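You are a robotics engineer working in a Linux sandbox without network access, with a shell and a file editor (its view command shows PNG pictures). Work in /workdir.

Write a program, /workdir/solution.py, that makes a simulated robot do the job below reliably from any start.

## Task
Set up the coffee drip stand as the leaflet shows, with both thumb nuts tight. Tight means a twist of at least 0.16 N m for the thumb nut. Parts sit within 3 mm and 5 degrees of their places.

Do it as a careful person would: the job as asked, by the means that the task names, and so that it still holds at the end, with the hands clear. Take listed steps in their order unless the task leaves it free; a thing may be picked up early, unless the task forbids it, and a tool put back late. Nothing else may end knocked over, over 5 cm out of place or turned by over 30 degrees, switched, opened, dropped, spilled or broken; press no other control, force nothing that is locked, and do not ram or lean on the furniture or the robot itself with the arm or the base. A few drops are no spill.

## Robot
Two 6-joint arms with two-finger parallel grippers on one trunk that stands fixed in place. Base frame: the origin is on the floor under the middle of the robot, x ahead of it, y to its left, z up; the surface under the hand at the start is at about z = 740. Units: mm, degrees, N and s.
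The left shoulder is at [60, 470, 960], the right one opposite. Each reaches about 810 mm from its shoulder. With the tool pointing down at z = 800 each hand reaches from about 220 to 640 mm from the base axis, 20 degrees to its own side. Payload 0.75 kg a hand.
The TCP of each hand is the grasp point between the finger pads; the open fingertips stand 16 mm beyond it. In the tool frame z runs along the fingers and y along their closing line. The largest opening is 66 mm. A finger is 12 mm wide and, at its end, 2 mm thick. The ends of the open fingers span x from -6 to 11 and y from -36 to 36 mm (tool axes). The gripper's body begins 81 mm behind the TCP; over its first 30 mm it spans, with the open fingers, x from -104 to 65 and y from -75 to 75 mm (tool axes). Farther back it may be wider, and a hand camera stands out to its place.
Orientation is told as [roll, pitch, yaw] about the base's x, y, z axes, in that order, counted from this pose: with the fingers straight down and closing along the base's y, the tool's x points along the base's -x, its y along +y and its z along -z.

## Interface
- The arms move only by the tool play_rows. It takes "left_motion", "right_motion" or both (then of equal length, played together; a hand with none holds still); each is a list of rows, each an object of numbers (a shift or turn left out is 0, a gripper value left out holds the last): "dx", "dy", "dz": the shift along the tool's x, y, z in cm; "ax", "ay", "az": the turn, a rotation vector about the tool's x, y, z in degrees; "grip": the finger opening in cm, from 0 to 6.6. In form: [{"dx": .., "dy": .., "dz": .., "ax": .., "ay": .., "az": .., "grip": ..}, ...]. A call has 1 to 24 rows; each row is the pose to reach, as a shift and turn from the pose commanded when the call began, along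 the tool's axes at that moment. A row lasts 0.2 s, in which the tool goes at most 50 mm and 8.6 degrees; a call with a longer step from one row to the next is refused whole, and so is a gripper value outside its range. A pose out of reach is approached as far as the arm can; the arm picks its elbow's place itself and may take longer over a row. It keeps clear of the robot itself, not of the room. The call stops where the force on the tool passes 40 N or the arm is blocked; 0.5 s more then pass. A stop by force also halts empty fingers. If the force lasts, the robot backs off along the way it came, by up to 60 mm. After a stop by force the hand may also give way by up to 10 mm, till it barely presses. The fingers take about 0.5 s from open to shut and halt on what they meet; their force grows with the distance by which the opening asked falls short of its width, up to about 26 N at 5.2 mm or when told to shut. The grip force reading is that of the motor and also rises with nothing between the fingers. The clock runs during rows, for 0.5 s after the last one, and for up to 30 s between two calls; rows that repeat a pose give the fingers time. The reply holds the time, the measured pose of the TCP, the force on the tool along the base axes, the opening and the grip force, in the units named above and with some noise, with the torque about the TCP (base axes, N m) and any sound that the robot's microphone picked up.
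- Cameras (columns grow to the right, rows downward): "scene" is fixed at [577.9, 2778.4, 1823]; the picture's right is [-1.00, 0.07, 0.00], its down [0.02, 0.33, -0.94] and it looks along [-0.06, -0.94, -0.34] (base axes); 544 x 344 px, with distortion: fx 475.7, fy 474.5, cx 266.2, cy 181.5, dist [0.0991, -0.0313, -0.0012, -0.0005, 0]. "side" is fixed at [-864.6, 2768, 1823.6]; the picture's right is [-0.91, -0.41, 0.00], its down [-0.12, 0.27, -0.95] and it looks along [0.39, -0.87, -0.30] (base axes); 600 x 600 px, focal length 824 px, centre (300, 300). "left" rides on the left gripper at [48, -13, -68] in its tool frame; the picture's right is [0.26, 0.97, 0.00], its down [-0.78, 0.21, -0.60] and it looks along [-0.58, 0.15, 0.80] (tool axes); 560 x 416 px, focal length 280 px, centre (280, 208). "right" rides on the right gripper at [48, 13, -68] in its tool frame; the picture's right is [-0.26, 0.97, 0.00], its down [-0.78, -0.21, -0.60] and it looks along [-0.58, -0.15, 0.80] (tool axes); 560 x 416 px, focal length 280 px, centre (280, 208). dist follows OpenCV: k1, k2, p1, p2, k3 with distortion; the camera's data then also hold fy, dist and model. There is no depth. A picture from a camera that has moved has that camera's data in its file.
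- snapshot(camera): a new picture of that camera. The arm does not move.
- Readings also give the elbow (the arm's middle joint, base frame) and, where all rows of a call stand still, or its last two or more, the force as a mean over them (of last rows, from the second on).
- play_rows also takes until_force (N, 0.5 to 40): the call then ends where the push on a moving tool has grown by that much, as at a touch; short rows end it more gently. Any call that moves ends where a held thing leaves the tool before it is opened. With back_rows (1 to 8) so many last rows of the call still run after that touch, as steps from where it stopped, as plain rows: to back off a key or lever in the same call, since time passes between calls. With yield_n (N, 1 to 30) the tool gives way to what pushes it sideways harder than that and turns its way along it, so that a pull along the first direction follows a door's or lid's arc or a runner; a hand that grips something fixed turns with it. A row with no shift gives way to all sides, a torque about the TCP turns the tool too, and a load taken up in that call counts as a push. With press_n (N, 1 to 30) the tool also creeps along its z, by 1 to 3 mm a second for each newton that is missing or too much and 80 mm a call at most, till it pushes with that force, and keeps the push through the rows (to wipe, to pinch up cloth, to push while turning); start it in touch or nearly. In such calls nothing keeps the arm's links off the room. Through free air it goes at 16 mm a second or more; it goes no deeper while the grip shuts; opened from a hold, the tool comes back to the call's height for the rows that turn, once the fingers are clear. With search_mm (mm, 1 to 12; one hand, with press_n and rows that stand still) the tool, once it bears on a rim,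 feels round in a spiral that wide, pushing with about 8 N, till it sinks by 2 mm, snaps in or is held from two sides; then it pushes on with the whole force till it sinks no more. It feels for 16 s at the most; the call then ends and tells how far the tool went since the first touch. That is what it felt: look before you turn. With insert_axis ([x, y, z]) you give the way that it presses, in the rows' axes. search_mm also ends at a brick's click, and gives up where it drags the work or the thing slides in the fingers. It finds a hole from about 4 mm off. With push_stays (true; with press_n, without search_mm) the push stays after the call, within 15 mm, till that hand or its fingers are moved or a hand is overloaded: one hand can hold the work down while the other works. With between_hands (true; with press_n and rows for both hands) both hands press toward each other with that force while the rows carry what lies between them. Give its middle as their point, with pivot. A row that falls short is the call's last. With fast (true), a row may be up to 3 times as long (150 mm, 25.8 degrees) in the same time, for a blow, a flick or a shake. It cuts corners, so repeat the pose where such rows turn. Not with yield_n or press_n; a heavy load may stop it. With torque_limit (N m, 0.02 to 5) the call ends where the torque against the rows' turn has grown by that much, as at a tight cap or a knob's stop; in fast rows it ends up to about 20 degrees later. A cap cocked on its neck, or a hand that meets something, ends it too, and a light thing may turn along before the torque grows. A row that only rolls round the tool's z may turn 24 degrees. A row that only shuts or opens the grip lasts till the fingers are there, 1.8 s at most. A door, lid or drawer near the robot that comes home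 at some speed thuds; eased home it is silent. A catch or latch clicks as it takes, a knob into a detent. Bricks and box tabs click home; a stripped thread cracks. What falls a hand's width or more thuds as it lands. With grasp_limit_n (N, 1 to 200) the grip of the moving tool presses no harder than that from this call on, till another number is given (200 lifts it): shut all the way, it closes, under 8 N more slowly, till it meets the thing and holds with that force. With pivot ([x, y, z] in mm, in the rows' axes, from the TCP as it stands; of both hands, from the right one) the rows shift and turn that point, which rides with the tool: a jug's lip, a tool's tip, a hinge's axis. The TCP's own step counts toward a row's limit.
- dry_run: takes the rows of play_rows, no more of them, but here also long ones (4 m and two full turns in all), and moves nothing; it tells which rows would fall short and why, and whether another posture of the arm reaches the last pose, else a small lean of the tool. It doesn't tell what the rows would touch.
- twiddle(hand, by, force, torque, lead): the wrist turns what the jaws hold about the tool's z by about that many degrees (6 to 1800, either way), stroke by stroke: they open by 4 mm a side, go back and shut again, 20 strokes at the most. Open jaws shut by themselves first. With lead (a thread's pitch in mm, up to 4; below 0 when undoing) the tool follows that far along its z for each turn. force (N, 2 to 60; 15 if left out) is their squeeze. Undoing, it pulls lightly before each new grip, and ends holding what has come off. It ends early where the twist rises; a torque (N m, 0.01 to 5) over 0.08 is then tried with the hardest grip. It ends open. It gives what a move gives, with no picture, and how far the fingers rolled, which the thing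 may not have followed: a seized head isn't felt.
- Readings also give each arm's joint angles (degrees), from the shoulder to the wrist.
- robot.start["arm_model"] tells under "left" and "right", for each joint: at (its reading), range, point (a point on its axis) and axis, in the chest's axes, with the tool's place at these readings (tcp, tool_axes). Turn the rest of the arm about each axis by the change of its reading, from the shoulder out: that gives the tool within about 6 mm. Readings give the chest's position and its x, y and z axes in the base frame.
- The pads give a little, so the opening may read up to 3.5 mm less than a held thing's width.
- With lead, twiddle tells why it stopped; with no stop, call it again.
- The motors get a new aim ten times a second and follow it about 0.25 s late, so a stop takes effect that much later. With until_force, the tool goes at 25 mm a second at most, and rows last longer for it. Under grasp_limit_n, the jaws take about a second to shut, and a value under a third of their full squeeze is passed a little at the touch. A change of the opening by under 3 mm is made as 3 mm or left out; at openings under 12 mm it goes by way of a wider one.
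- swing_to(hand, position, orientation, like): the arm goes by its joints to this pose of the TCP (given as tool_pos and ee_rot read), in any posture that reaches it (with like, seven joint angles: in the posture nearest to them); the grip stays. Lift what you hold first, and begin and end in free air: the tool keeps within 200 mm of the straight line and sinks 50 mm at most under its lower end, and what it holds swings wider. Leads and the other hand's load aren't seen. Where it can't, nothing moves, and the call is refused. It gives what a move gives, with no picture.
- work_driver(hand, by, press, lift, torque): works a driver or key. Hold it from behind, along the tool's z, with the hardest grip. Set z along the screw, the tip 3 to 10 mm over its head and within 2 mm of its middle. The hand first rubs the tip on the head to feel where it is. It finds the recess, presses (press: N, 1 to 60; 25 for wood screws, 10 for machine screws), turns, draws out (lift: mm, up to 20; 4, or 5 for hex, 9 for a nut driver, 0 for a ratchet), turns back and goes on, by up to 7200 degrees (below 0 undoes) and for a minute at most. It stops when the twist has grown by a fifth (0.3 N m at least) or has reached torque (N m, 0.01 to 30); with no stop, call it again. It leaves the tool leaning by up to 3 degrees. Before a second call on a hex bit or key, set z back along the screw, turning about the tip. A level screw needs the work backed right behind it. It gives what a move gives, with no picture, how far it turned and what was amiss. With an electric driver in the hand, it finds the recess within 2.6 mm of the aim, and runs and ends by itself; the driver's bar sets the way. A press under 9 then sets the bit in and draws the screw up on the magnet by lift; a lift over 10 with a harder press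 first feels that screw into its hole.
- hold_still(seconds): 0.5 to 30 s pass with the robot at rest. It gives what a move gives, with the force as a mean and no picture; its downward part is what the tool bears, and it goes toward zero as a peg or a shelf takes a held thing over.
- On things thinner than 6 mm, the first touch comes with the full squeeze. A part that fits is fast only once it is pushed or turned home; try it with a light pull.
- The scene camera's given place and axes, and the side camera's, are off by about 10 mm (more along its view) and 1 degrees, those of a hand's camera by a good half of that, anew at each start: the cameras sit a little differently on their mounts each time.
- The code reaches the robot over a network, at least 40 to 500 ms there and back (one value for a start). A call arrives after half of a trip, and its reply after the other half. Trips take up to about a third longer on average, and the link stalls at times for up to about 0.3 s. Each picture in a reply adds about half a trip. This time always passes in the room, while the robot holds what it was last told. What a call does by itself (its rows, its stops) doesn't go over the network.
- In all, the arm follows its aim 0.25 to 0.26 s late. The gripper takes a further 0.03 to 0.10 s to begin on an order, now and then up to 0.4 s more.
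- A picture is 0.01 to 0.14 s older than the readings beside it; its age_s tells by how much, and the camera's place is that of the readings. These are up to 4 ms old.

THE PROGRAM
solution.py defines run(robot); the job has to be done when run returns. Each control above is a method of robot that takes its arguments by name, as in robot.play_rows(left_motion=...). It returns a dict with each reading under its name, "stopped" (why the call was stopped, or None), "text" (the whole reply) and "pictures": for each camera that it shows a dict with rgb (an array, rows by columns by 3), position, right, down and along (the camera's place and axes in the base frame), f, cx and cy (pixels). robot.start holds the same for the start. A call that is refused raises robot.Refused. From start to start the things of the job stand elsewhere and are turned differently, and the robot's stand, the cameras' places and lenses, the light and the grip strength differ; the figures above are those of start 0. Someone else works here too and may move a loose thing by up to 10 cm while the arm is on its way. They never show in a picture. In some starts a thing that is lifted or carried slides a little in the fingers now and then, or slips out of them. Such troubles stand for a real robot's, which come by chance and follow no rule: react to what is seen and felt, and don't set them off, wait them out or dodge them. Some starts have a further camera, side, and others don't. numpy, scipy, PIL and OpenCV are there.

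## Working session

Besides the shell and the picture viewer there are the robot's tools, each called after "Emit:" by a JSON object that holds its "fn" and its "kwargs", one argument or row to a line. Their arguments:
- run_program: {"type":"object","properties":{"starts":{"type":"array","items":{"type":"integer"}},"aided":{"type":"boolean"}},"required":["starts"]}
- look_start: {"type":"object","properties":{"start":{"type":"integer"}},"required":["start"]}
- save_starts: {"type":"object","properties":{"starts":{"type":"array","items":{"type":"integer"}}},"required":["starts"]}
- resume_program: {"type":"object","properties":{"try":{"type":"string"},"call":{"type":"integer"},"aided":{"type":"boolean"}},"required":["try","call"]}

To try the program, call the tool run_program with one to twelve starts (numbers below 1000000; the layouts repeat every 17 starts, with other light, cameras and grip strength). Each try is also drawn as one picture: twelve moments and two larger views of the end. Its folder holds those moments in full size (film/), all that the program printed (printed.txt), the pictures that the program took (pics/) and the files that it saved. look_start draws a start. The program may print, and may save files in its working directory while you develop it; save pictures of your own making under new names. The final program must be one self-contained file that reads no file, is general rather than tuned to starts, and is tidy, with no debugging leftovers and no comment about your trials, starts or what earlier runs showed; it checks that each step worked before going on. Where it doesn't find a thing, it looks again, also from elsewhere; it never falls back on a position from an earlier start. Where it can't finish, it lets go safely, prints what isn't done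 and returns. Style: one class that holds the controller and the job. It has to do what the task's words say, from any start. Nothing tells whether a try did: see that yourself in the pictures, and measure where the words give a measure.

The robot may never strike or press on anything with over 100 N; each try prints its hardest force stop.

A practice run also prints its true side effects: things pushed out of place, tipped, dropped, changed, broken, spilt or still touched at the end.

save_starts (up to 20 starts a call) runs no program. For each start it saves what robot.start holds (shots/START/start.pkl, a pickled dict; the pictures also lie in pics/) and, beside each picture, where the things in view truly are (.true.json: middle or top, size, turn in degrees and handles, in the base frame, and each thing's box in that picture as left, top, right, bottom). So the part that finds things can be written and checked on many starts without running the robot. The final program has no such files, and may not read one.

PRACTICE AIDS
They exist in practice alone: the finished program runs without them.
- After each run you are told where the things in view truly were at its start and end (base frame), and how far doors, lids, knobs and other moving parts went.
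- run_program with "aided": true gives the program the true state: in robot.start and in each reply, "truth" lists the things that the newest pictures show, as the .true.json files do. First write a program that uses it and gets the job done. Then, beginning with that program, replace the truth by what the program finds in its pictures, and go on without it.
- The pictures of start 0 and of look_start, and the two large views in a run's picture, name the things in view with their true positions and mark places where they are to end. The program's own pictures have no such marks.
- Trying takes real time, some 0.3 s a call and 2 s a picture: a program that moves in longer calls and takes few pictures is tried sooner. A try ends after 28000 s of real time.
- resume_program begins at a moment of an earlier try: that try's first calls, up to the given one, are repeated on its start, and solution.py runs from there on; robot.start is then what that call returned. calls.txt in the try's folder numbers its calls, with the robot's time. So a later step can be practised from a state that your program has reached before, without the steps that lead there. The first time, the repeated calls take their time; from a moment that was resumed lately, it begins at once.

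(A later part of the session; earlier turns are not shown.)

```bash
cd /workdir && cat src/j_planning.py src/k_seats.py
```

```text
    # ------------------------------------------------------------ planning

    def other(self, arm):
        return self.arms[arm is self.arms[0]]

    def obstacles(self, but=None):
        """The furniture and all things that stand by themselves."""
        return [(FIXTURES, self.board)] + [(thing.shape, thing.pose) for thing in self.things if not thing.holder and thing is not but]

    def pose_cost(self, arm, T, width, bodies, load=None, extra=0., mind_other=False):
        """The cost of tool poses by how near the arm comes to anything; infinite where it would touch."""
        centres, radii, wanted = arm_balls(arm.side, T, width, load)
        reach = radii + wanted + extra
        gap = gaps(bodies, centres, reach)
        if mind_other:
            other = self.other(arm)
            balls = arm_balls(other.side, self.tool(other), other.width, other.load)
            near = np.flatnonzero(norm(centres[:, ::6, None] - balls[0][::4]).min((1, 2)) < 250)
            gap[near] = np.minimum(gap[near], ball_gaps(centres[near], balls))
        inside = (radii + 10 - gaps([(LEAFLET, self.board @ LEAFLET_PLACE)], centres, radii + 10)).max(-1)
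        return crowding(((gap - radii) / (wanted + extra)).min(-1)) + (inside / 20) ** 2

    def holding_costs(self, arm, thing, T, width, room, own=()):
        """The cost of each tool pose for taking or leaving a part, with the fingers opening by room on each side."""
        cost = np.max([strain(self.joints_for(arm, at)) for at in (T, shifted(T, rise_of(thing.kind) * UP), backed(T, 50))], 0)
        width, worst, bodies = np.broadcast_to(width, cost.shape), np.zeros(cost.shape), self.obstacles(thing)
        for way, opening, more in [(way, opened(width, room), own) for way in (0, 12, 25, 50)] + [(0, width + 2, ())]:
            fit = np.isfinite(cost + worst)
            if fit.any():
                worst[fit] = np.maximum(worst[fit], self.pose_cost(arm, backed(T[fit], way), opening[fit], [*bodies, *more]))
        return cost + worst

    def grip_costs(self, thing, W, room, count=None):
        """The cost for each arm of each grip, in each turn of the part's symmetry, with the part at W."""
        grips = GRIPS[thing.kind]
        T, width = W @ grips.spins @ grips.pose[:count, None], grips.width[:count, None]
        return np.array([self.holding_costs(arm, thing, T, width, room, [(thing.shape, W)]) for arm in self.arms])

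    def way_costs(self, arm, ways, width):
        """The cost of ways through the air, each given by its stops as joint readings."""
        lengths = norm(np.diff(forward(arm.side, ways)[..., :3, 3], axis=1)) + 150 * norm(np.diff(ways, axis=1))
        counts = np.int32(lengths.max(0) / 28) + 1
        q = np.concatenate([np.linspace(ways[:, k], ways[:, k + 1], count + 1, axis=1)[:, 1:] for k, count in enumerate(counts)], 1)
        cost = self.pose_cost(arm, self.tool(arm, q.reshape(-1, 6)), width, self.obstacles(), arm.load, 25, True).reshape(len(ways), -1)
        cost = np.where(np.isfinite(cost), cost, 200) ** 2
        return lengths.sum(1) / 150 + (cost * np.repeat(lengths / counts, counts, 1)).sum(1) / 30, np.sqrt(cost.max(1))

    def find_way(self, arm, goal, width):
        """The best of many ways to a tool pose that rise and draw in at both ends."""
        ends = np.array([self.tool(arm), goal])
        inward = unit((shoulder(arm.side) - ends[:, :3, 3]) * [1, 1, 0])
        for count, scale in ((24, 1), (80, 1.7)):
            draws = self.dice.random((count, 2, 2, 1)) * np.linspace(0, scale, count)[:, None, None, None] ** .5
            stops = self.joints_for(arm, shifted(ends, 180 * draws[:, :, 0] * UP + 130 * draws[:, :, 1] * inward))
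            stops = stops[np.isfinite(strain(stops).sum(1)) | (np.arange(count) == 0)]
            ways = np.concatenate([np.tile(arm.q, (len(stops), 1, 1)), stops, np.tile(self.joints_for(arm, goal), (len(stops), 1, 1))], 1)
            cost, worst = self.way_costs(arm, ways, width)
            if worst[cost.argmin()] < 4:
                break
        if worst[cost.argmin()] > 100:
            raise RuntimeError('there is no free way for the %s arm' % arm.name)
        return ways[cost.argmin(), 1:]

    def standoff(self, arm, T, width):
        """The tool drawn back from a grip until it is clear of things."""
        ways = np.arange(50, 140, 15.)
        poses = backed(T, ways)
        cost = strain(self.joints_for(arm, poses)) + self.pose_cost(arm, poses, width, self.obstacles(), extra=15) + ways / 60
        return poses[cost.argmin()]
    # ------------------------------------------------------------ seats, and choosing grips for them

    def seats_for(self, kind):
        support, places, height, depth, room, drop = STEPS[kind]
        groups = [self.parts(support)] if kind == 'bridge' else [[thing] for thing in self.parts(support)]
        return [Record(supports=group, place=np.array([0, along, height]), yaw=0, depth=depth, room=room, drop=drop, final=True, part=None)
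                for group in groups for along in places]

    def free_spots(self, thing, count):
        """Where a part can be put down, the spots that both arms reach best first. The bridge serves as a shelf for long parts."""
        if thing.kind == 'bridge':
            return [make_spot(self.base, RAILS)]
        shelf = [make_spot(bridge, [0, y, 12]) for bridge in self.parts('bridge') for y in (0, -45, 45) if thing.shape.radius > 90]
        x, y, yaw = self.dice.uniform([*BOARD[0], -np.pi], [*BOARD[1], np.pi], (2500, 3)).T
        W = pose(np.c_[x, y, 0 * x], turn(Z, yaw))
        rim = carry(W, thing.shape.points[::1 + len(thing.shape.points) // 80])
        inside = (beyond_board(rim).max(1) < -4) & ~behind_stand(W)
        W, rim, yaw = self.board @ W[inside], carry(self.board, rim[inside]), yaw[inside]
        rim[..., Z] = np.maximum(rim[..., Z], BOARD_Z + 8)
        gap = gaps(self.obstacles(thing), rim, 25).min(1)
        reach = np.max([norm(W[:, :3, 3] - shoulder(side)) for side in (1, -1)], 0) + self.dice.uniform(0, 80, len(W)) - 2 * gap
        return shelf + [make_spot(self.base, carry(inv(self.base.pose), W[k, :3, 3]), yaw[k]) for k in reach.argsort() if gap[k] > 7][:count]

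    def seat_pose(self, seat):
        """Where a part is to sit, by what is known of its supports."""
        entry = [carry(support.pose, seat.place + seat.depth * UP) for support in seat.supports]
        R = levelled(seat.supports[0].pose)[:3, :3] @ turn(Z, seat.yaw)
        if len(entry) == 2:
            x, y, _ = entry[1] - entry[0]
            R = turn(Z, np.arctan2(-x, y))
        return pose(np.mean(entry, 0) - seat.depth * UP, R)

    def off_seat(self, thing, seat):
        return self.where(thing)[:3, 3] - self.seat_pose(seat)[:3, 3]

    def drops(self, seat):
        """The heights over a seat at which its part may be let go, with their costs."""
        return [(drop, drop / 4) for drop in np.arange(0, seat.drop + 1, 5)]

    def put_costs(self, thing, seat):
        costs = [self.grip_costs(thing, shifted(self.seat_pose(seat), drop * UP), 3.5, GRIPS[thing.kind].square) + cost
                 for drop, cost in self.drops(seat)]
        return for_all_skews(thing.kind, np.min(costs, 0))

    def take_costs(self, thing, W, count=None):
        return self.grip_costs(thing, W, 7, count) + GRIPS[thing.kind].cost[:count, None]

    def best_grip(self, thing, costs, seat):
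        grips, (a, g, s) = GRIPS[thing.kind], np.unravel_index(costs.argmin(), costs.shape)
        grip, held = grips.spins[s] @ grips.pose[[g, g % grips.square]]
        return Record(cost=costs.min(), thing=thing, arm=self.arms[a], grip=grip, held=held, width=grips.width[g], seat=seat)

    def loose_parts(self):
        return [thing for thing in self.things if thing.kind in STEPS and not thing.placed]

    def plans_aside(self, thing):
        """Moves that take a part to a free spot, the easiest first."""
        take = self.take_costs(thing, thing.pose)
        plans = [self.best_grip(thing, take + self.put_costs(thing, spot), spot) for spot in self.free_spots(thing, 75)[::3]]
        return sorted(plans, key=lambda plan: plan.cost)

    def cost_with(self, thing, seat, other, T):
        """The cost of taking a part straight to its seat if another part stood at T."""
        stays, other.pose = other.pose, T
        cost, other.pose = (self.take_costs(thing, thing.pose) + self.put_costs(thing, seat)).min(), stays
        return cost

    def plans_for_room(self, thing, seat, worth):
        """Moves that clear a neighbour out of a part's way, if the part's own move then costs less than worth."""
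        for other in self.loose_parts():
            movable = other is not thing and other.kind not in HOLDERS and other.shape.radius < 90
            if movable and self.cost_with(thing, seat, other, shifted(other.pose, -1000 * UP)) < worth:
                for plan in self.plans_aside(other)[:8]:
                    plan.cost += 4 + self.cost_with(thing, seat, other, self.seat_pose(plan.seat))
                    yield plan

    def plan(self, kind, seats):
        """The next move for a kind of part: into the hardest of its seats, or to a spot from which it can get there."""
        things = [thing for thing in self.parts(kind) if not thing.placed]
        if not things:
            raise RuntimeError('no %s was found' % kind)
        takes, puts = [self.take_costs(thing, thing.pose) for thing in things], [self.put_costs(things[0], seat) for seat in seats]
        costs = np.minimum([[(take + put).min() for put in puts] for take in takes], 20) + [1e-3 * min(put.min(), 20) for put in puts]
        i, j = max(zip(*linear_sum_assignment(costs)), key=lambda pair: costs[pair])
        thing, plan = things[i], self.best_grip(things[i], takes[i] + puts[j], seats[j])
        for k, spot in enumerate(self.free_spots(thing, 150) if plan.cost > 6 else []):
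            there = self.take_costs(thing, self.seat_pose(spot), GRIPS[kind].square)
            staged = self.best_grip(thing, takes[i] + for_all_skews(kind, there) + (there + puts[j][:, :there.shape[1]]).min() + 4, spot)
            plan = min(plan, staged, key=lambda choice: choice.cost)
            if k > 20 and plan.cost < 6 + k / 5:
                break
        if plan.cost > 12:
            plan = min([plan, *self.plans_for_room(thing, seats[j], min(plan.cost - 5, 30))], key=lambda choice: choice.cost)
        return plan

    # ------------------------------------------------------------ one hand watching the other

    def doubt(self, thing, seat, cov):
        """How far a part may be off its seat, at both its ends, for all that is known."""
        W, own, total = self.seat_pose(seat), self.sensitivity(thing), 0
        for end, support in zip((-1, 1), (seat.supports[0], seat.supports[-1])):
            offset = end * W[:3, Y] * thing.shape.high[Y] * (thing.shape.high[Y] > 50)
            A = lever(offset) @ own - lever(W[:3, 3] + seat.depth * UP + offset - support.pose[:3, 3]) @ self.sensitivity(support)
            total += np.diag(A @ cov @ A.T) @ [1, 1, .15, 200, 200, 0] / 4
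        return np.sqrt(total)

    def foreseen_doubt(self, arm, q, thing, seat):
        """The doubt that would be left after a picture from these joint readings."""
        other, camera, bodies, cov = self.other(arm), self.tool(arm, q) @ arm.mount, self.bodies(), self.cov.copy()
        view = Record(lens=arm.lens, free=finger_free(arm.lens, arm.mount, OPEN))
        cover_balls(view, camera, *arm_balls(other.side, self.tool(other), other.width)[:2])
        cov[arm.states[18:], arm.states[18:]] += ARM_ERRORS[18:] ** 2
        for k, shown in enumerate(self.things):
            wanted = shown.kind in ('base', 'bridge') or any(shown is part for part in (thing, *seat.supports))
            edges = visible_edges(view, camera, bodies, k) if wanted else Record(points=[])
            if len(edges.points) and edges.weights.sum() > 15:
                information = weigh(edge_slopes(arm.lens, camera, bodies[k][1], edges), .5 * edges.weights, 0)[0]
                A = self.sensitivity(shown) - self.tool_sensitivity(arm, q, bodies[k][1][:3, 3])
                cov = self.gain(cov, A, np.linalg.solve(np.eye(6) + information @ MODEL_ERROR, information))[1]
        return self.doubt(thing, seat, cov)

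    def vantage(self, arm, thing, seat, seated):
        """A pose from which a free hand best sees a part and its seat, and the doubt that it would leave."""
        other, W = self.other(arm), self.seat_pose(seat)
        heading, lean, distance, along = self.dice.uniform([-150 * DEG, -20 * DEG, 130, -1], [150 * DEG, 65 * DEG, 300, 1], (1500, 4)).T
        T = viewing_pose(arm.mount, W[:3, 3] + (seat.depth + 10) * UP + np.outer(along, W[:3, Y]) * thing.shape.high[Y], distance, heading, lean)
        cost = strain(self.joints_for(arm, T))
        T, cost = T[cost < 2], cost[cost < 2]
        cost += self.pose_cost(arm, T, OPEN, self.obstacles(), extra=20)
        centres, radii, _ = arm_balls(arm.side, T, OPEN)
        for at in (self.tool(other), seated, backed(seated, 70)):
            cost += crowding((ball_gaps(centres, arm_balls(other.side, at, other.width, other.load)) - radii).min(1) / 45)
        T, cost = T[cost < 2][:40], cost[cost < 2][:40]
        doubts = np.array([self.foreseen_doubt(arm, q, thing, seat) for q in self.joints_for(arm, T)])
        return min(zip(T, doubts, doubts * (1 + .08 * cost)), key=lambda choice: choice[2], default=(None, np.inf))[:2]

    def watch(self, arm, thing, seat, seated, enough):
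        """Looks at a part and its seat with a free hand until little doubt is left or no more can be learnt."""
        for _ in range(2):
            doubt = self.doubt(thing, seat, self.cov)
            T, left = self.vantage(arm, thing, seat, seated) if doubt > enough else (None, np.inf)
            if left > .8 * doubt:
                break
            self.travel(arm, T, OPEN)
            self.look(arm, thing)
```

```bash
cd /workdir && cat src/l_handling.py src/z_run.py
```

```text
    # ------------------------------------------------------------ taking and putting

    def reach_for(self, arm, thing, grip, width, room):
        """Brings the open fingers round a part, looking at it on the way."""
        self.park(self.other(arm))
        self.travel(arm, self.standoff(arm, thing.pose @ grip, opened(width, room)), opened(width, room))
        for way in (22, 0):
            if not thing.placed:
                self.loosen(thing, spread(.5, 1))
            quality = self.look(arm, thing)
            if quality is not None and quality < GOOD_FIT - .08 * min(self.setbacks, 2) - .1 * (way == 0) and not thing.placed:
                self.forget(thing)
                raise RuntimeError('the %s is not where it was' % thing.kind)
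            T = thing.pose @ grip
            if not np.isfinite(self.holding_costs(arm, thing, T[None], width, room)[0]):
                raise RuntimeError('the grip on the %s is blocked' % thing.kind)
            self.settle(arm, backed(T, way), 3 if way else 1)

    def holds(self, arm, width):
        return max(width - 6, 1) < arm.width < width + 4

    def centre(self, thing, grip):
        """Takes in that the closing fingers have centred a part and turned it square to their pads."""
        self.loosen(thing, spread([.7, 2, .7], 3))
        A, information = np.zeros((6, len(self.cov))), np.diag(spread([1e3, .5, 1e3], [2.5, 1e3, 1.5]) ** -2)
        A[:, thing.states] = lever(-thing.pose[:3, 3])
        self.correct(A, information, information @ delta(np.eye(4), thing.pose @ grip))

    def take(self, plan):
        arm, thing = plan.arm, plan.thing
        self.reach_for(arm, thing, plan.grip, plan.width, 7)
        self.set_grip(arm, 0)
        if not self.holds(arm, plan.width):
            self.loosen(thing, spread(3, 4))
            raise RuntimeError('the fingers missed the %s' % thing.kind)
        self.hand_over(thing, arm)
        thing.pose = inv(plan.held) @ plan.grip @ thing.pose
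        self.centre(thing, plan.held)
        thing.width = arm.width
        self.move(arm, shifted(self.tool(arm), rise_of(thing.kind) * UP), 8)

    def check_load(self, arm):
        """Makes sure that the load is still in the fingers, and sees how it sits there."""
        if not self.holds(arm, arm.load.width):
            raise RuntimeError('the %s slipped' % arm.load.kind)
        self.loosen(arm.load, .3 * IN_HAND)
        self.look(arm, arm.load)

    def way_in(self, arm, seat):
        """The cost of seating the load as it is held, the turn of its symmetry for that, and the height for letting go."""
        thing, spins = arm.load, GRIPS[arm.load.kind].spins
        choices = [(cost + more, turned_by, drop) for drop, more in self.drops(seat) for cost, turned_by in
                   zip(self.holding_costs(arm, thing, shifted(self.seat_pose(seat), drop * UP) @ spins @ inv(thing.pose), arm.width, 3.5), spins)]
        return min(choices, key=lambda choice: choice[0])

    def put(self, arm, seat):
        """Seats the load, lets go and checks the result."""
        thing, helper = arm.load, self.other(arm)
        self.check_load(arm)

        def goal(height):
            return shifted(self.seat_pose(seat) @ turned_by, height * UP) @ inv(thing.pose)

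        for attempt in range(3):
            cost, turned_by, drop = self.way_in(arm, seat)
            if not np.isfinite(cost):
                raise RuntimeError('the %s cannot be seated as it is held' % thing.kind)
            if norm(delta(goal(seat.depth + 15), self.tool(arm)) / spread(40, 15)) > 1:
                self.park(helper)
                self.travel(arm, goal(seat.depth + 28))
            self.settle(arm, goal(seat.depth + 15), 4)
            self.check_load(arm)
            self.watch(helper, thing, seat, goal(drop), .35 if seat.final else 2.5)
            if np.isfinite(self.holding_costs(arm, thing, goal(drop)[None], arm.width, 3.5)[0]):
                self.settle(arm, goal(seat.depth + 5), max(.8, seat.room / 2))
                if self.work_in(arm, seat, goal, drop):
                    break
            self.move(arm, shifted(self.tool(arm), (seat.depth + 15 - self.off_seat(thing, seat)[Z]) * UP), 8, free=False)
            self.loosen(thing, 2 * IN_HAND)
            self.stir(1.5)
        else:
            raise RuntimeError('the %s does not go in' % thing.kind)
        if 1.1 < seat.room < 5:
            self.settle(arm, shifted(goal(drop), self.evening_out(seat)), .9, free=False)
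        self.release(arm, seat, drop)
        if seat.final:
            self.confirm(arm, thing, seat)

    def evening_out(self, seat):
        """A shift within a seat that halves how far the seat is off its place over the base."""
        x, y, _ = carry(inv(self.base.pose), self.seat_pose(seat)[:3, 3])
        return self.base.pose[:3, :2] @ np.clip(np.array([-x, CUP_Y * round(y / CUP_Y) - y]) / 2, -seat.room / 2, seat.room / 2)

    def rub(self, arm, goal, radius):
        """Presses toward a tool pose, going round it in a level circle on the way. A long load is also wagged."""
        if radius:
            angles = np.linspace(0, 4 * np.pi, 25)
            reach = radius * np.minimum(1, np.minimum(angles, angles[::-1]) / 1.5)
            middle = pose(self.where(arm.load)[:3, 3])
            wag = middle @ spin(reach * np.sin(1.5 * angles) * (arm.load.shape.radius > 90) / 140) @ inv(middle)
            self.drive(arm, self.joints_for(arm, np.r_[shifted(wag @ goal, reach[:, None] * turn(Z, angles)[..., X] + UP), [goal]]), free=False)
            self.stir(.15 * radius)
        else:
            self.move(arm, goal, 4, free=False)

    def work_in(self, arm, seat, goal, floor):
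        """Lowers the load into its seat. Where it is held up, it is rubbed round in growing circles."""
        radius, aside, height = 0, np.zeros(3), self.off_seat(arm.load, seat)[Z]
        while radius < 5:
            before = min(height, seat.depth)
            self.rub(arm, shifted(goal(max(before - 8, floor - 2.5)), aside), radius)
            off = self.off_seat(arm.load, seat)
            height = off[Z]
            if height < floor + max(1.3, seat.depth / 12) + 3 * (floor > 0 or not seat.final):
                return True
            if height < seat.depth - 3:
                aside = (off - np.clip(off, -seat.room, seat.room)) * [1, 1, 0]
            radius = 0 if height < before - 2.5 else radius + 1.5
        return False

    def release(self, arm, seat, drop):
        """Lets go of the load, which should come to rest upright in its seat, and draws back."""
        thing, width = arm.load, opened(arm.width, 4)
        self.set_grip(arm, width)
        self.hand_over(thing, None)
        self.loosen(thing, spread([.5 + drop / 10, .5 + drop / 10, 3 + drop], [2, 2, .5]))
        rest = shifted(levelled(thing.pose), -self.off_seat(thing, seat)[Z] * UP)
        self.pin(thing, rest, spread([1e3, 1e3, .6], [.6, .6, 1e3]), seat.supports[0])
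        self.move(arm, self.standoff(arm, self.tool(arm), width), 12)

    def sits(self, thing, seat):
        """Whether the map has a part in its seat. A narrow seat sets the place by itself; in a wide one it has to be met."""
        off, allowed = self.off_seat(thing, seat), (2.2 if seat.room > 2.5 else 3) + .2 * self.setbacks
        return norm(off[:2]) < allowed and abs(off[Z]) < 2.4 + .2 * self.setbacks and tilt_of(thing.pose) < 4 * DEG

    def confirm(self, arm, thing, seat):
        """Checks by sight that a part sits in its seat, from new places while there is doubt."""
        quality = max(self.look(eye, thing) or 0 for eye in (arm, self.other(arm)))
        for eye, enough in ((arm, CLEAR_FIT), (self.other(arm), .5), (arm, GOOD_FIT)):
            if quality > enough and self.sits(thing, seat):
                break
            self.loosen(thing, spread(1, 1))
            self.park(self.other(eye))
            T, _ = self.vantage(eye, thing, seat, self.tool(self.other(eye)))
            if T is not None:
                self.travel(eye, T, OPEN)
                quality = max(quality, self.look(eye, thing) or 0)
        if quality < .25:
            self.forget(thing)
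            raise RuntimeError('the %s is not in its seat' % thing.kind)
        if not self.sits(thing, seat):
            raise RuntimeError('the %s sits askew' % thing.kind)
        thing.placed, seat.part = True, thing
        rest = shifted(levelled(thing.pose), -self.off_seat(thing, seat))
        self.pin(thing, rest, spread([seat.room, seat.room, .6], [.6, .6, 1e3]), seat.supports[0])

    # ------------------------------------------------------------ screwing

    def strokes_for(self, nut, seat):
        """The arm that turns a nut best, and its grips on the nut from the start of a stroke to its end."""
        grips, lengths = GRIPS['nut'], np.arange(1, 11)
        costs = self.grip_costs(nut, self.seat_pose(seat), 6) + grips.cost[:, None]
        worst = np.maximum.accumulate([np.roll(costs, k, -1) for k in (0, *lengths)])[1:] + (40 / lengths)[:, None, None, None]
        if not np.isfinite(worst.min()):
            raise RuntimeError('no hand can turn the nut')
        k, a, g, s = np.unravel_index(worst.argmin(), worst.shape)
        return self.arms[a], spin((s - np.arange(2 * lengths[k] + 1) / 2) * 2 * np.pi / len(grips.spins)) @ grips.pose[g]

    def stroke(self, arm, seat, grips):
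        """Turns the nut once and goes back with open fingers. Gives the angle and whether the twist stopped it."""
        nut, width = seat.part, GRIPS['nut'].width[0]
        axis = pose(nut.pose[:3, 3], self.seat_pose(seat)[:3, :3])
        self.settle(arm, axis @ grips[0], 1.6)
        self.set_grip(arm, 0)
        if not self.holds(arm, width):
            raise RuntimeError('the fingers missed the nut')
        start = self.tool(arm)
        ran = self.drive(arm, self.joints_for(arm, shifted(axis, -1.5 * UP) @ grips[1:]), free=False, torque_limit=TWIST)
        angle = -delta(self.tool(arm), start)[5]
        self.set_grip(arm, opened(width, 6))
        nut.pose = shifted(nut.pose, -UP * min(PITCH * angle / (2 * np.pi), max(self.off_seat(nut, seat)[Z], 0)))
        self.loosen(nut, spread([.1, .1, .2], 0))
        passed = np.argmin(norm((axis @ grips)[:, :3, Y] - self.tool(arm)[:3, Y]))
        self.drive(arm, self.joints_for(arm, axis @ grips[passed::-1]))
        return angle, not ran

    def tighten(self, seat):
        """Runs a nut down its stud until the twist stops a stroke, and stops the next one before it has got far."""
        nut, turned, stops, angle = seat.part, 0, 0, 0
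        arm, grips = self.strokes_for(nut, seat)
        grips_on_nut = inv(pose(R=nut.pose[:3, :3])) @ pose(R=self.seat_pose(seat)[:3, :3]) @ grips[0]
        self.reach_for(arm, nut, grips_on_nut, GRIPS['nut'].width[0], 6)
        while stops < (2 if angle < 20 * DEG else 5):
            angle, stopped = self.stroke(arm, seat, grips)
            turned, stops = turned + angle, (stops + 1) * stopped
            if turned > 2 * np.pi * (RUN + 3) / PITCH:
                raise RuntimeError('the nut does not tighten')
        self.move(arm, self.standoff(arm, self.tool(arm), arm.width), 12)
        self.stir(1.5)
        self.loosen(nut, spread([.2, .2, 2], 0))
        self.confirm(arm, nut, seat)
        seat.tight = True

    # ------------------------------------------------------------ the job

    def recover(self):
        """After a setback: gets the hands clear, and puts down or gives up for lost what they held."""
        for arm in self.arms:
            if arm.load and not self.holds(arm, arm.load.width):
                self.forget(arm.load)
            if arm.load:
                self.set_down(arm)
            else:
                self.set_grip(arm, opened(arm.width, 5))
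                if self.pose_cost(arm, self.tool(arm)[None], arm.width, self.obstacles(), extra=10)[0] > 1:
                    self.move(arm, self.standoff(arm, self.tool(arm), arm.width), 12)

    def set_down(self, arm):
        spots = self.free_spots(arm.load, 60)
        self.put(arm, min(spots, key=lambda spot: self.way_in(arm, spot)[0]))

    def persist(self, step, done, tries, needed=True):
        """Repeats a step until its aim is reached, getting clear after each setback."""
        self.setbacks, trouble = 0, None
        for _ in range(tries):
            if done():
                return
            try:
                if trouble:
                    self.recover()
                trouble = None
                step()
            except (RuntimeError, self.robot.Refused) as error:
                self.setbacks, trouble = self.setbacks + 1, error
                self.report(error)
        if needed and not done():
            raise RuntimeError(trouble)

    def report(self, trouble):
        print('setback:', trouble)

    def carry_out(self, plan):
        if not np.isfinite(plan.cost):
            raise RuntimeError('no grip takes the part to its place')
        self.take(plan)
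        self.put(plan.arm, plan.seat)

    def shut_in(self):
        return [thing for thing in self.loose_parts() if thing.shape.radius < 90 and behind_stand(inv(self.board) @ thing.pose)]

    def fit_next(self, kind, seats):
        """Brings a part nearer to a free seat, or only checks it if it seems to sit there already."""
        seats = [seat for seat in seats if not seat.part]
        self.seek(kind, [self.seat_pose(seat) for seat in seats])
        for thing in self.parts(kind):
            for seat in seats:
                if not thing.placed and self.sits(thing, seat):
                    return self.confirm(self.arms[int(thing.pose[Y, 3] < 0)], thing, seat)
        self.carry_out(self.plan(kind, seats))

    def fit_all(self, kind):
        seats = self.seats_for(kind)
        self.persist(lambda: self.fit_next(kind, seats), lambda: all(seat.part for seat in seats), 7 + 4 * len(seats))
        return seats

    def do_step(self, kind):
        seats = self.fit_all(kind)
        for seat in seats if kind == 'nut' else []:
            seat.place, seat.tight = seat.place - RUN * UP, False
            self.persist(lambda: self.tighten(seat), lambda: seat.tight, 5)

    def let_go(self):
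        """Leaves both hands empty and clear of the work, as far as that can be done."""
        for step in (self.recover, self.recover, *(lambda arm=arm: self.park(arm) for arm in self.arms)):
            try:
                step()
            except (RuntimeError, self.robot.Refused) as error:
                self.report(error)

    def assemble(self):
        left = list(STEPS)
        try:
            self.persist(self.survey, lambda: len(self.things) > 1, 3)
            self.persist(lambda: self.carry_out(self.plans_aside(self.shut_in()[0])[0]), lambda: not self.shut_in(), 6, needed=False)
            while left:
                self.do_step(left[0])
                left.pop(0)
        except RuntimeError as error:
            print('Not done: %s. The reason: %s.' % (', '.join(left), error))
        self.let_go()


def run(robot):
    DripStand(robot).assemble()
```

```bash
cd /workdir && cat dev/trace.py dev/full.py dev/lib.py dev/t3.py dev/ed.py dev/par.sh dev/t6.py
```

```text
import pickle, time, traceback
np.set_printoptions(precision=1,suppress=True,linewidth=200)
class Traced(DripStand):
    """dev only: logs what the program does"""
    def __init__(s,robot):
        class R:
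            start=robot.start; Refused=robot.Refused
            def __getattr__(r,n):
                def f(**kw):
                    s.calls+=1
                    try: rep=getattr(robot,n)(**kw)
                    except robot.Refused as e:
                        s.say('  REFUSED',n,e); raise
                    s.last=(n,kw); s.t=rep.get('t',s.t)
                    if 'truth' in rep and n=='snapshot': s.truth=rep['truth']
                    s.raw.append((n,kw,{k:v for k,v in rep.items() if k!='pictures'}))
                    if rep.get('stopped') or 'out of reach' in rep['text']: s.say('  STOP',rep.get('stopped'),'|',rep['text'][:120].replace('\n',' '))
                    snd=[l for l in rep['text'].split('\n') if 'sound' in l.lower() or 'thud' in l or 'heard' in l]
                    if snd: s.say('  SOUND',snd)
                    return rep
                return f
        if len(robot.start.get('pictures',{}))<2:
            R.start=dict(robot.hold_still(seconds=.5),pictures={n:robot.snapshot(camera=n)['pictures'][n] for n in('left','right')})
        s.calls=0; s.t=0; s.raw=[]; s.shots=[]; s.out=open('log.txt','w'); s.truth=None; s.t0=time.process_time(); s.troubles=[]; s.w0=time.time()
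        super().__init__(R())
    def say(s,*a): print(f'{s.calls:4d} {s.t:5.0f}',*a,file=s.out,flush=True)
    def snap(s,arm):
        v=super().snap(arm); v.call=s.calls; return v
    def absorb(s,v,only=None,suspect=None):
        F=super().absorb(v,only,suspect)
        if only is None:
            s.shots.append(dict(call=v.call,arm=v.arm.name,camera=v.camera,mount=v.arm.mount,width=v.width,other=v.other_arm,lens=(v.lens.focal,v.lens.centre),things=[(t.kind,s.where(t),F.get(id(t))) for t in s.things],truth=s.truth))
            txt=' '.join(f"{'*' if t.holder else '?' if t is suspect else ''}{t.kind[:4]}:{F[id(t)]:.2f}" for t in s.things if id(t) in F and (t.holder or t is s.base or t is suspect or (s.seat and any(t is u for u in s.seat.supports))))
            s.say('  look',v.arm.name[0],txt, *[f'| hand {a.load.kind} {delta(a.load.pose,s.held0[a.name])/spread(1,1)}' for a in s.arms if a.load], s.miss())
        return F
    seat=None; held0={}
    def follow(s,view,thing,quality):
        T=s.where(thing); r=super().follow(view,thing,quality)
        if r: s.say('  FOLLOWED',thing.kind,f'{quality:.2f}',delta(s.where(thing),T)/spread(1,1))
        return r
    def miss(s):
        for a in s.arms:
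            if a.load and s.seat is not None:
                return f'| off {s.off_seat(a.load,s.seat)} tilt {tilt_of(s.where(a.load))/DEG:.1f} sd {s.doubt(a.load,s.seat,s.cov):.2f}'
        return ''
    def hand_over(s,thing,holder):
        super().hand_over(thing,holder)
        if holder: s.held0[holder.name]=thing.pose
    def settle(s,arm,goal,*a,**k):
        c=s.calls; r=super().settle(arm,goal,*a,**k); s.say('  settle',s.calls-c,(delta(s.tool(arm),goal)/spread(1,1))[:3]); return r
    def set_grip(s,arm,width,**k):
        T=s.tool(arm); r=super().set_grip(arm,width,**k); s.say(f'  grip {width:.0f} -> {arm.width:.1f} f{s.reply[arm.name+"_finger_force"]} moved',delta(s.tool(arm),T)[:3]); return r
    def plan(s,kind,seats):
        t=time.process_time(); r=super().plan(kind,seats); s.say(f'  plan cpu {time.process_time()-t:.1f}'); return r
    def take(s,plan):
        thing=plan.thing; T=s.where(thing)@plan.grip; s.say('TAKE',thing.kind,plan.arm.name,'SKEW' if norm(delta(plan.grip,plan.held))>.01 else '',f'cost {plan.cost:.1f} at',s.where(thing)[:3,3],f'tilt {tilt_of(thing.pose)/DEG:.0f} grip',(plan.grip@[0,0,10,1])[:3],f'lean {180-tilt_of(T)/DEG:.0f} heading {np.arctan2(-T[0,1],T[1,1])/DEG:.0f}'); return super().take(plan)
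    def put(s,arm,seat,*a,**k):
        s.seat=seat; thing=arm.load; s.say('PUT',thing.kind,arm.name,s.seat_pose(seat)[:3,3],'' if seat.final else 'STAGED')
        try: return super().put(arm,seat,*a,**k)
        finally:
            s.seat=None; s.say('  end off',s.off_seat(thing,seat),f'tilt {tilt_of(s.where(thing))/DEG:.1f}')
    def vantage(s,arm,thing,seat,seated):
        t=time.process_time(); T,d=super().vantage(arm,thing,seat,seated); s.say(f'  vantage {s.doubt(thing,seat,s.cov):.2f}->{d:.2f} cpu {time.process_time()-t:.1f}',None if T is None else T[:3,3]); return T,d
    def rub(s,arm,goal,radius,*a,**k):
        r=super().rub(arm,goal,radius,*a,**k); s.say(f'  rub {radius}',(delta(s.tool(arm),goal)/spread(1,1)),'F',s.reply[arm.name+'_ft_force'],s.miss()); return r
    def stroke(s,arm,seat,*a,**k):
        r=super().stroke(arm,seat,*a,**k); s.say('  STROKE',np.round(r[0]/DEG),r[1:],s.off_seat(seat.part,seat)); return r
    def report(s,trouble):
        s.say('SETBACK',repr(trouble)); s.troubles.append(f'{s.calls}:{trouble}')
    def forget(s,thing):
        s.say('  FORGET',thing.kind); return super().forget(thing)
    def adopt(s,kind,fits,views):
        r=super().adopt(kind,fits,views)
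        for t,f in zip(r,fits): s.say('  adopt',kind,f'{f.quality:.2f}',t.pose[:3,3],f'tilt {tilt_of(t.pose)/DEG:.0f}')
        return r
    def do_step(s,kind):
        s.state(kind); s.dump()
        try: return super().do_step(kind)
        except RuntimeError as e:
            s.say('FAILED',kind,e); s.troubles.insert(0,'FAILED '+kind)
            if kind not in('beaker','nut','disc','lid'): raise
            s.let_go()
    def dump(s):
        s.say(f'cpu {time.process_time()-s.t0:.0f} wall {time.time()-s.w0:.0f}')
        pickle.dump(dict(shots=s.shots,raw=s.raw),open('trace.pkl','wb'))
    def state(s,name):
        d=dict(things=[{k:(v.name if k=='holder' and v else v) for k,v in vars(t).items() if k!='shape'} for t in s.things],cov=s.cov,board=s.board,arms=[{k:v for k,v in vars(a).items() if k not in('load','lens')} for a in s.arms],calls=s.calls)
        pickle.dump(d,open('before_'+name+'.pkl','wb')); s.say('STATE',name)
    def restore(s,d):
        s.things=[Record(**t,shape=SHAPES[t['kind']]) for t in d['things']]; s.cov=d['cov']; s.base=s.things[0]; s.board=d['board']
        for a,b in zip(s.arms,d['arms']): vars(a).update(b)
        for t in s.things:
            if t.holder: t.holder=s.arms[t.holder=='right']; t.holder.load=t; s.held0[t.holder.name]=t.pose
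def run(robot):
    j=Traced(robot)
    try: j.assemble()
    except Exception: j.say(traceback.format_exc()); print('CRASH',traceback.format_exc()[-300:])
    j.state('end'); j.dump(); print(f'{j.calls} calls {j.t:.0f}s', *[t[:50] for t in j.troubles[:8]],sep='; ')
import pickle,time,glob,sys,json,os
for f in sorted(glob.glob('/workdir/src/[a-y]_*.py')): SRC=globals().get('SRC','')+open(f).read()
open('/tmp/main_.py','w').write(SRC); exec(compile(SRC,'/tmp/main_.py','exec'))
from PIL import Image
np.set_printoptions(precision=2,suppress=True,linewidth=200)
def sheet(ims,cols,name='a',scale=1):
    H,W=ims[0].shape[:2]; rows=(len(ims)+cols-1)//cols; S=np.zeros((H*rows,W*cols,3),np.uint8)
    for k,im in enumerate(ims): S[k//cols*H:k//cols*H+H,k%cols*W:k%cols*W+W]=im
    Image.fromarray(cv2.resize(S,None,fx=scale,fy=scale,interpolation=cv2.INTER_AREA) if scale!=1 else S).save(f'/workdir/v/{name}.png')
def shown(image): return np.uint8(255*np.clip(image/1.1,0,1)**.7)
KIND={'drip pan':'pan','drip grid':'grid','stand bridge':'bridge','coffee brush':'brush','coffee beaker':'beaker','filter cup':'cup','press disc':'disc','filter lid':'lid','stand post':'post','thumb nut':'nut'}
BASES={**{s:(510,-35) for s in range(17)},0:(460,15),3:(460,15),1:(560,15),12:(560,15),16:(560,15),2:(560,-35),4:(510,-85),6:(610,-35),11:(510,-135)}
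def layout(s):
    T={}
    for f in glob.glob(f'/workdir/shots/{s%17}/pics/000_*.true.json'):
        L=json.load(open(f)); L=L.get('things',L) if isinstance(L,dict) else L
        for t in L:
            if t['name'] in KIND: T[(KIND[t['name']],tuple(t['centre']))]=t
    return [dict(t,kind=k) for (k,c),t in sorted(T.items())]
def nominal(side): return pose([47.4,-12.3*side,-67.8],Rotation.from_euler('ZXZ',[-90-14.83*side,36.64,180],True).as_matrix())
LENS=Record(focal=279.8,centre=np.array([279.5,207.5]))
def load(run,NV=2):
    L=pickle.load(open(f'/workdir/runs/{run}/log.pkl','rb'))
    class R: start=L[0][2]
    j=DripStand(R); views=[]
    for n,kw,rep in L[1:]:
        if n=='snapshot':
            R.snapshot=lambda camera:rep; R.hold_still=lambda seconds:j.reply; v=j.snap(j.arms[kw['camera']=='right']); v.truth=rep.get('truth'); views.append(v)
        elif 'left_tool_pos' in rep: j.note(rep)
    for a in j.arms:
        V=[v for v in views if v.arm is a][:NV]
        a.mount,q=fit_mount(V,a.mount); a.mq=q
    return j,views
def overlay(j,v,fits=None,k=1,camera=None):
    im=cv2.resize(shown(v.image),None,fx=k,fy=k,interpolation=cv2.INTER_CUBIC); B=j.bodies(); C=v.camera if camera is None else camera
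    for i,t in enumerate(j.things):
        e=visible_edges(v,C,B,i)
        if len(e.points)<6: continue
        u=project(v.lens,C,carry(B[i][1],e.points))[0]; off,w,_=measure_edges(v,C,B[i][1],e,1.5)
        for a,o,ww in zip(u,off,w): cv2.circle(im,tuple(int(x) for x in((a+.5)*k-.5)*8),4*k//2+2,(0,255,0) if ww>0 and abs(o)<1 else (255,0,255),-1,cv2.LINE_AA,3)
    return im
def true_pose(t):
    h=SHAPES[t['kind']].high[2]/2; return pose([*t['centre'][:2],t['centre'][2]-h],turn(Z,(t['yaw']+90)*DEG))
def crop(j,v,point,half=45,k=4,raw=False):
    u=project(v.lens,v.camera,np.array([point],float))[0][0].round().astype(int)
    im=cv2.resize(shown(v.image),None,fx=k,fy=k,interpolation=cv2.INTER_CUBIC) if raw else overlay(j,v,k=k)
    im=np.pad(im,((half*k,)*2,(half*k,)*2,(0,0))); u=np.clip(u,0,[559,415])*k
    return im[u[1]:u[1]+2*half*k,u[0]:u[0]+2*half*k]
def truth_map(s,run=None):
    j,V=load(run or f'008_start{s}')
    j.add_thing('base',pose([*BASES[s%17],748]),spread([1,1,.1],[.02,.02,.1]))
    for t in layout(s):
        if not t['tilt']:
            T=true_pose(t); T[2,3]=756 if t['kind']=='bridge' else 748
            j.add_thing(t['kind'],T,spread([.3,.3,.05],[.05,.05,.3]))
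            if t['kind'] in('post','brush'): j.add_thing(dict(post='holder',brush='stand')[t['kind']],T,spread([.3,.3,.05],[.05,.05,.3]))
    for v in V+V: j.absorb(v)
    return j,V
def restored(run,name):
    run=glob.glob(f'/workdir/runs/{run}*')[0]; d=pickle.load(open(f'{run}/before_{name}.pkl','rb'))
    L=pickle.load(open(f'/workdir/runs/008_start17/log.pkl','rb'))
    class R: start=L[0][2]
    s=DripStand(R); s.things=[Record(**t,shape=SHAPES[t['kind']]) for t in d['things']]; s.cov=d['cov']; s.base=s.things[0]; s.board=d['board']
    for a,b in zip(s.arms,d['arms']): vars(a).update(b)
    return s
def why(j,arm,t,T,w,room,own=None):
    """what limits a tool pose"""
    qs=[j.joints_for(arm,at) for at in (T,shifted(T,rise_of(t.kind)*UP),backed(T,50))]
    bad=[f'q{k}={q[k]/DEG:.0f}@{n}' for n,q in enumerate(qs) for k in range(6) if not JOINT_LOW[k]<q[k]<JOINT_HIGH[k]]
    hit=(9,)
    for way in(0,12,25,50):
        c,r,wa=arm_balls(arm.side,backed(T,way)[None],opened(np.array(w),room)[None])
        for nm,b in [('fix',(FIXTURES,j.board))]+[(x.kind,(x.shape,x.pose)) for x in j.things if x is not t]+([('own',(t.shape,own))] if own is not None else []):
            g=(gaps([b],c,r+wa+5)-r)[0]; k=(g/wa).argmin(); hit=min(hit,((g/wa)[k],nm,k,g[k]))
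    return f'{hit[1]}#{hit[2]}:{hit[3]:.1f} q={np.int32(qs[0]/DEG)} '+' '.join(bad)
def recorded(run):
    """raw calls of a traced run, with the pictures' files"""
    run=glob.glob(f'/workdir/runs/{run}*')[0]; D=pickle.load(open(run+'/trace.pkl','rb')); RAW=D['raw']; C=[k+1 for k,r in enumerate(RAW) if r[0]=='snapshot']
    return RAW,dict(zip(C[::-1],sorted(glob.glob(run+'/pics/*.png'),key=lambda f:-int(os.path.basename(f).split('_')[0])))),{s['call']:s for s in D['shots']}
def shot_view(f,s):
    v=develop(np.array(Image.open(f).convert('RGB'))); v.lens=Record(focal=s['lens'][0],centre=s['lens'][1],size=(416,560)); v.camera=s['camera']; v.free=finger_free(v.lens,s['mount'],s['width'])
    if s.get('other') is not None: cover_balls(v,v.camera,*s['other'][:2])
    v.call=s['call']; return v
def survey_of(run):
    """replays the survey of a traced run up to the finding"""
    RAW,PIC,S=recorded(run); d=pickle.load(open(glob.glob(f'/workdir/runs/{run}*')[0]+'/before_pan.pkl','rb'))
    L=pickle.load(open(f'/workdir/runs/008_start17/log.pkl','rb'))
    class R: start=L[0][2]
    j=DripStand(R); views=[]; truth={}
    for a,b in zip(j.arms,d['arms']): a.mount=b['mount']
    j.base=j.add_thing('base',pose([*d['board'][:2,3],BOARD_Z]),spread([12,12,.3],[.02,.02,1.5]))
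    for c,(n,kw,rep) in enumerate(RAW[:48],1):
        if n=='snapshot' and c in S and len(S[c]['things'])==1:
            arm=j.arms[kw['camera']=='right']; arm.lens=Record(focal=S[c]['lens'][0],centre=S[c]['lens'][1],size=(416,560))
            R.snapshot=lambda camera:dict(pictures={camera:dict(rgb=np.array(Image.open(PIC[c]).convert('RGB')))}); R.hold_still=lambda seconds:j.reply
            v=j.snap(arm); v.call=c; views.append(v); j.absorb(v)
            for t in rep.get('truth') or []: truth[t['name'],tuple(t['centre'])]=dict(t,kind=KIND.get(t['name']))
        elif 'left_tool_pos' in rep: j.note(rep)
    j.board=j.base.pose
    return j,views,[t for t in truth.values() if t['kind']]
"""t3.py runs : the finder on recorded surveys"""
exec(open('/workdir/dev/lib.py').read())
def centre(t): return carry(t.pose,UP*t.shape.high[2]/2)
for run in sys.argv[1:]:
    s=int(run.split('start')[1]); t0=time.time(); out=[]
    if run<'009':
        j,V=load(run); L=layout(s)
        for v in V: j.absorb(v)
        f=j.find('base',V[:1]); j.base=j.add_thing('base',pose([*f[0].pose[:2,3],748]),spread([12,12,.1],[.02,.02,1.5])); out=[f'base q{f[0].quality:.2f}']
        for v in V: j.absorb(v)
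        j.board=j.base.pose
    else:
        j,V,L=survey_of(run)
        k=restored(run,'pan'); k.things=[]; k.base=None; k.board=pose([500,0,BOARD_Z])
        for v in V[:2]:
            u=Record(**vars(v)); u.camera=forward(1,v.q)@v.arm.mount; f=k.find('base',[u]); out.append(f'base:{f[0].quality:.2f}' if f else 'NOBASE')
    for kind,n in COUNTS.items():
        F=j.find(kind,V,n)
        for t,f in zip(j.adopt(kind,F,V),F): t.q=f.quality
        if len(F)<n: out.append(f'MISSING {kind}')
    W=pose([*BASES[s%17],748])@inv(j.base.pose)
    for t in j.things[1:]:
        if t.kind not in COUNTS: continue
        c=carry(W,centre(t)); g=min((l for l in L if l['kind']==t.kind),key=lambda l:norm(l['centre']-c)); e=c-g['centre']; dt=tilt_of(t.pose)/DEG-g['tilt']
        out.append(f"{t.kind[:3]}:{t.q:.2f}"+(f"[{e.round(0)} t{tilt_of(t.pose)/DEG:.0f}/{g['tilt']}]" if norm(e)>5 or abs(dt)>5 else ''))
    print(s,f'{time.time()-t0:.0f}s h{len(j.parts("holder"))}{len(j.parts("stand"))}',*out,flush=True)
import glob
def sub(old,new,count=1):
    hits=[f for f in glob.glob('/workdir/src/*.py') if old in open(f).read()]
    assert len(hits)==1,(len(hits),old[:80])
    s=open(hits[0]).read(); assert count==0 or s.count(old)==count,(s.count(old),old[:80]); open(hits[0],'w').write(s.replace(old,new))
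def redef(name,new):
    """replace a function or method by name"""
    import re
    for f in glob.glob('/workdir/src/*.py'):
        s=open(f).read(); m=re.search(r'^( *)def '+name+r'\(',s,re.M)
        if m:
            ind=len(m.group(1)); e=re.compile(r'\n\n*(?= {0,%d}\S)'%ind).search(s,m.end()); end=e.start() if e else len(s.rstrip('\n'))
            open(f,'w').write(s[:m.start()]+new.strip('\n')+s[end:] if new else s[:m.start()]+s[end:].lstrip('\n')); return
    raise KeyError(name)
#!/bin/bash
# par.sh script args... : splits the args over two processes
s=$1; shift; a=(); b=(); k=0; for x in "$@"; do if ((k++%2)); then b+=($x); else a+=($x); fi; done
export OMP_NUM_THREADS=1 OPENBLAS_NUM_THREADS=1
python3 $s "${a[@]}" > /tmp/o1 2>&1 & sleep 1; python3 $s "${b[@]}" > /tmp/o2 2>&1; wait; cat /tmp/o1 /tmp/o2
exec(open('/workdir/dev/lib.py').read())
def fake(s):
    L=pickle.load(open(f'/workdir/runs/008_start17/log.pkl','rb'))
    class R: start=L[0][2]
    j=DripStand(R); j.base=j.add_thing('base',pose([*BASES[s%17],748]),spread(1,1)); j.board=j.base.pose
    for t in layout(s):
        T=true_pose(t); c=np.array(t['centre'],float)
        if t['tilt']:
            r=c[:2]-BASES[s%17]-BOARD.mean(0); over=np.abs(r)-(BOARD[1]-BOARD.mean(0)); k=over.argmax(); out=np.eye(3)[k]*np.sign(r[k])
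            R_=Rotation.from_rotvec(np.cross(UP,out)*t['tilt']*DEG).as_matrix()@T[:3,:3]; T=pose(c-R_[:,2]*SHAPES[t['kind']].high[2]/2,R_)
        j.add_thing(t['kind'],T,spread(1,1))
        if t['kind'] in HOLDERS: j.add_thing(HOLDERS[t['kind']],T,spread(1,1))
    rng=np.random.default_rng(s)
    for a in j.arms: a.errors[:6]=rng.standard_normal(6)*[1,.4,.4,2.5,2.5,2.5]*DEG*(s>16)
    for a in j.arms: a.q=j.joints_for(a,hand_pose([300,400*a.side,1060]))
    return j
if __name__=='__main__':
  for s in [int(a) for a in sys.argv[1:]] or range(17):
    j=fake(s); t0=time.time(); out=[]
    for t in j.shut_in():
        p=j.plans_aside(t)[0]; out.append(f'aside {t.kind} {p.cost:.0f}')
        if np.isfinite(p.cost): t.pose=j.seat_pose(p.seat)
    for kind in STEPS:
        seats=j.seats_for(kind)
        for _ in range(6):
            if all(x.part for x in seats): break
            try:
                p=j.plan(kind,[x for x in seats if not x.part])
                if not np.isfinite(p.cost): raise RuntimeError('')
            except RuntimeError as e:
                out.append('!!'+kind+str(e)[:8]); t=[t for t in j.parts(kind) if not t.placed]
                for a,x in zip(t,[x for x in seats if not x.part]): a.pose=j.seat_pose(x); a.placed=True; x.part=a
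                break
            t=p.thing; out.append(f"{t.kind[:4]}{p.arm.name[0].upper()}{p.cost:.0f}/{180-tilt_of(p.grip)/DEG:.0f}"+('~' if norm(delta(p.grip,p.held))>.01 else '')+('' if p.seat.final else '>'))
            t.pose=j.seat_pose(p.seat)
            if p.seat.final: t.placed=True; p.seat.part=t
        if kind=='nut':
            for x in seats:
                if x.part:
                    x.place=x.place-RUN*UP
                    try: a,g=j.strokes_for(x.part,x); out.append(f'[{a.name[0]}{(len(g)-1)*7.5:.0f}/{180-tilt_of(g[0])/DEG:.0f}]')
                    except RuntimeError: out.append('!!screw')
    print(s,f'{time.time()-t0:.0f}s',*out,flush=True)
```

```bash
cd /workdir && cat dev/ev.py; for d in runs/019_* runs/017_*; do echo "== $d"; awk '/STATE pan/{f=1} f' $d/log.txt | grep -E 'SETBACK|adopt|FAILED' | cut -c1-110 | uniq -f2 -c | head -9; done
```

```text
"""ev.py run [pattern] : setbacks with context"""
import sys,glob,re
for d in sorted(glob.glob(f'/workdir/runs/{sys.argv[1]}*')):
    L=open(d+'/log.txt').read().split('\n'); last=None; n=0; print('==',d.split('/')[-1], [l for l in L if 'cpu' in l and 'wall' in l][-1])
    for l in L:
        if re.search(sys.argv[2] if len(sys.argv)>2 else 'SETBACK|SOUND|FAILED|REFUSED|Error',l):
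            key=l[11:70]
            if key!=last: print(l.replace('RuntimeError','')[:210])
            last=key
== runs/019_start51
      1   70   166 SETBACK RuntimeError('the pan cannot be seated as it is held')
      1  661  1525 SETBACK RuntimeError('the cup is not where it was')
      1  669  1539   adopt cup 0.64 [ 434.  -284.9  747.9] tilt 0
      1  672  1545 SETBACK RuntimeError('the cup is not where it was')
      1  680  1558   adopt cup 0.61 [ 434.1 -285.1  747.9] tilt 0
      1  693  1589 SETBACK RuntimeError('the right arm was stopped: stopped in row 7 (right hand): the held thing left
      1  701  1601   adopt cup 0.65 [ 425.9 -288.3  747.9] tilt 0
== runs/019_start52
      1   95   206 SETBACK RuntimeError('the pan cannot be seated as it is held')
      1  744  1569 SETBACK RuntimeError('the cup is not where it was')
      1  758  1604   adopt cup 0.48 [ 492.8 -351.5  747.9] tilt 1
== runs/019_start53
== runs/019_start55
     15  325   642 SETBACK RuntimeError('the left arm was stopped: out of reach')
      1  384   802 FAILED nut the left arm was stopped: out of reach
      1  434   894 SETBACK RuntimeError('the cup is not where it was')
      1  445   916   adopt cup 0.55 [ 452.6 -470.2  747.9] tilt 0
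== runs/019_start57
      1  163   345 SETBACK RuntimeError('the grip on the beaker is blocked')
      1  703  1459 SETBACK RuntimeError('the left arm was stopped: stopped in row 5 (left hand): the held thing left t
      1  766  1574 SETBACK RuntimeError('the left arm was stopped: stopped in row 13 (left hand): the held thing left 
      3  780  1599 SETBACK RuntimeError('the fingers missed the nut')
      1  804  1632 FAILED nut the fingers missed the nut
== runs/019_start59
      1  102   210 SETBACK RuntimeError('the right arm was stopped: stopped in row 5 (right hand): the held thing left
      1  110   221   adopt grid 0.77 [ 589.4 -322.9  748.9] tilt 0
      1  124   243 SETBACK RuntimeError('the right arm was stopped: stopped in row 11 (right hand): the held thing lef
      9  167   325 SETBACK RuntimeError('no grid was found')
      1  438   775 FAILED grid no grid was found
== runs/019_start60
      1   62   141 SETBACK RuntimeError('the left arm was stopped: stopped in row 8 (left hand): the held thing left t
      1   70   153   adopt pan 0.97 [579.4 319.3 747.8] tilt 0
      1  188   402 SETBACK RuntimeError('the beaker cannot be seated as it is held')
      1  698  1603 SETBACK RuntimeError('the cup is not where it was')
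      1  706  1616   adopt cup 0.62 [ 484.4 -327.9  747.9] tilt 0
      1  710  1634 SETBACK RuntimeError('the cup is not where it was')
      1  718  1646   adopt cup 0.63 [ 484.4 -327.7  747.9] tilt 0
== runs/019_start61
      1   59   143 SETBACK RuntimeError('the pan cannot be seated as it is held')
      1  146   322 SETBACK RuntimeError('the beaker is not where it was')
      1  154   336   adopt beaker 0.69 [558.9 168.8 747.9] tilt 0
      1  264   572 SETBACK RuntimeError('the post is not where it was')
      1  297   644   adopt post 0.63 [491.7 360.4 748. ] tilt 0
      1  690  1606 SETBACK RuntimeError('the cup is not where it was')
      1  698  1621   adopt cup 0.63 [ 474.  -336.8  748. ] tilt 0
== runs/019_start62
      1  704  1511 SETBACK RuntimeError('the cup is not where it was')
      1  712  1523   adopt cup 0.63 [ 565.3 -400.2  748. ] tilt 0
      1  715  1529 SETBACK RuntimeError('the cup is not where it was')
      1  723  1541   adopt cup 0.68 [ 565.1 -400.2  748. ] tilt 0
     15  832  1752 SETBACK RuntimeError('no grip takes the part to its place')
      1  860  2202 FAILED lid no grip takes the part to its place
== runs/019_start63
     15  346   638 SETBACK RuntimeError('no grip takes the part to its place')
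      1  374  1076 FAILED nut no grip takes the part to its place
== runs/019_start66
      2   52   111 SETBACK RuntimeError('the left arm was stopped: stopped in row 6 (left hand): the force on the tool
      1   68   130 SETBACK RuntimeError('the left arm was stopped: stopped in row 5 (left hand): the force on the tool
      2   76   140 SETBACK RuntimeError('the left arm was stopped: stopped in row 6 (left hand): the force on the tool
      2   93   168 SETBACK RuntimeError('the left arm was stopped: stopped in row 5 (left hand): the force on the tool
      1  245   432 SETBACK RuntimeError('the beaker is not where it was')
      1  259   462   adopt beaker 0.58 [467.3 198.6 747.9] tilt 1
      1  332   592 SETBACK RuntimeError('the post is not where it was')
      1  359   644   adopt post 0.65 [516.7 248.1 755.8] tilt 81
      1  396   718 SETBACK RuntimeError('the post is not where it was')
== runs/019_start67
== runs/017_start34
      1   85   155 SETBACK RuntimeError('the grid is not where it was')
      1   93   165   adopt grid 0.82 [ 512.  -247.8  748. ] tilt 0
      1  195   340 SETBACK RuntimeError('the post cannot be seated as it is held')
      5  457   868 SETBACK RuntimeError('the nut sits askew')
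== runs/017_start37
      5  420   808 SETBACK RuntimeError('the nut sits askew')
== runs/017_start39
      1   73   148 SETBACK RuntimeError('the pan cannot be seated as it is held')
      1  140   267 SETBACK RuntimeError('the right arm was stopped: stopped in row 8 (right hand): the held thing left
      1  148   278   adopt grid 0.77 [ 588.3 -376.   747.3] tilt 2
      1  185   349 SETBACK RuntimeError('the grid sits askew')
      1  453   860 SETBACK RuntimeError('the nut is not where it was')
      1  461   871   adopt nut 0.45 [299.2 318.6 746. ] tilt 12
     10  758  1592 SETBACK RuntimeError('the cup sits askew')
== runs/017_start41
      1  315   598 SETBACK RuntimeError('the grip on the nut is blocked')
      7  581  1233 SETBACK RuntimeError('the cup sits askew')
```

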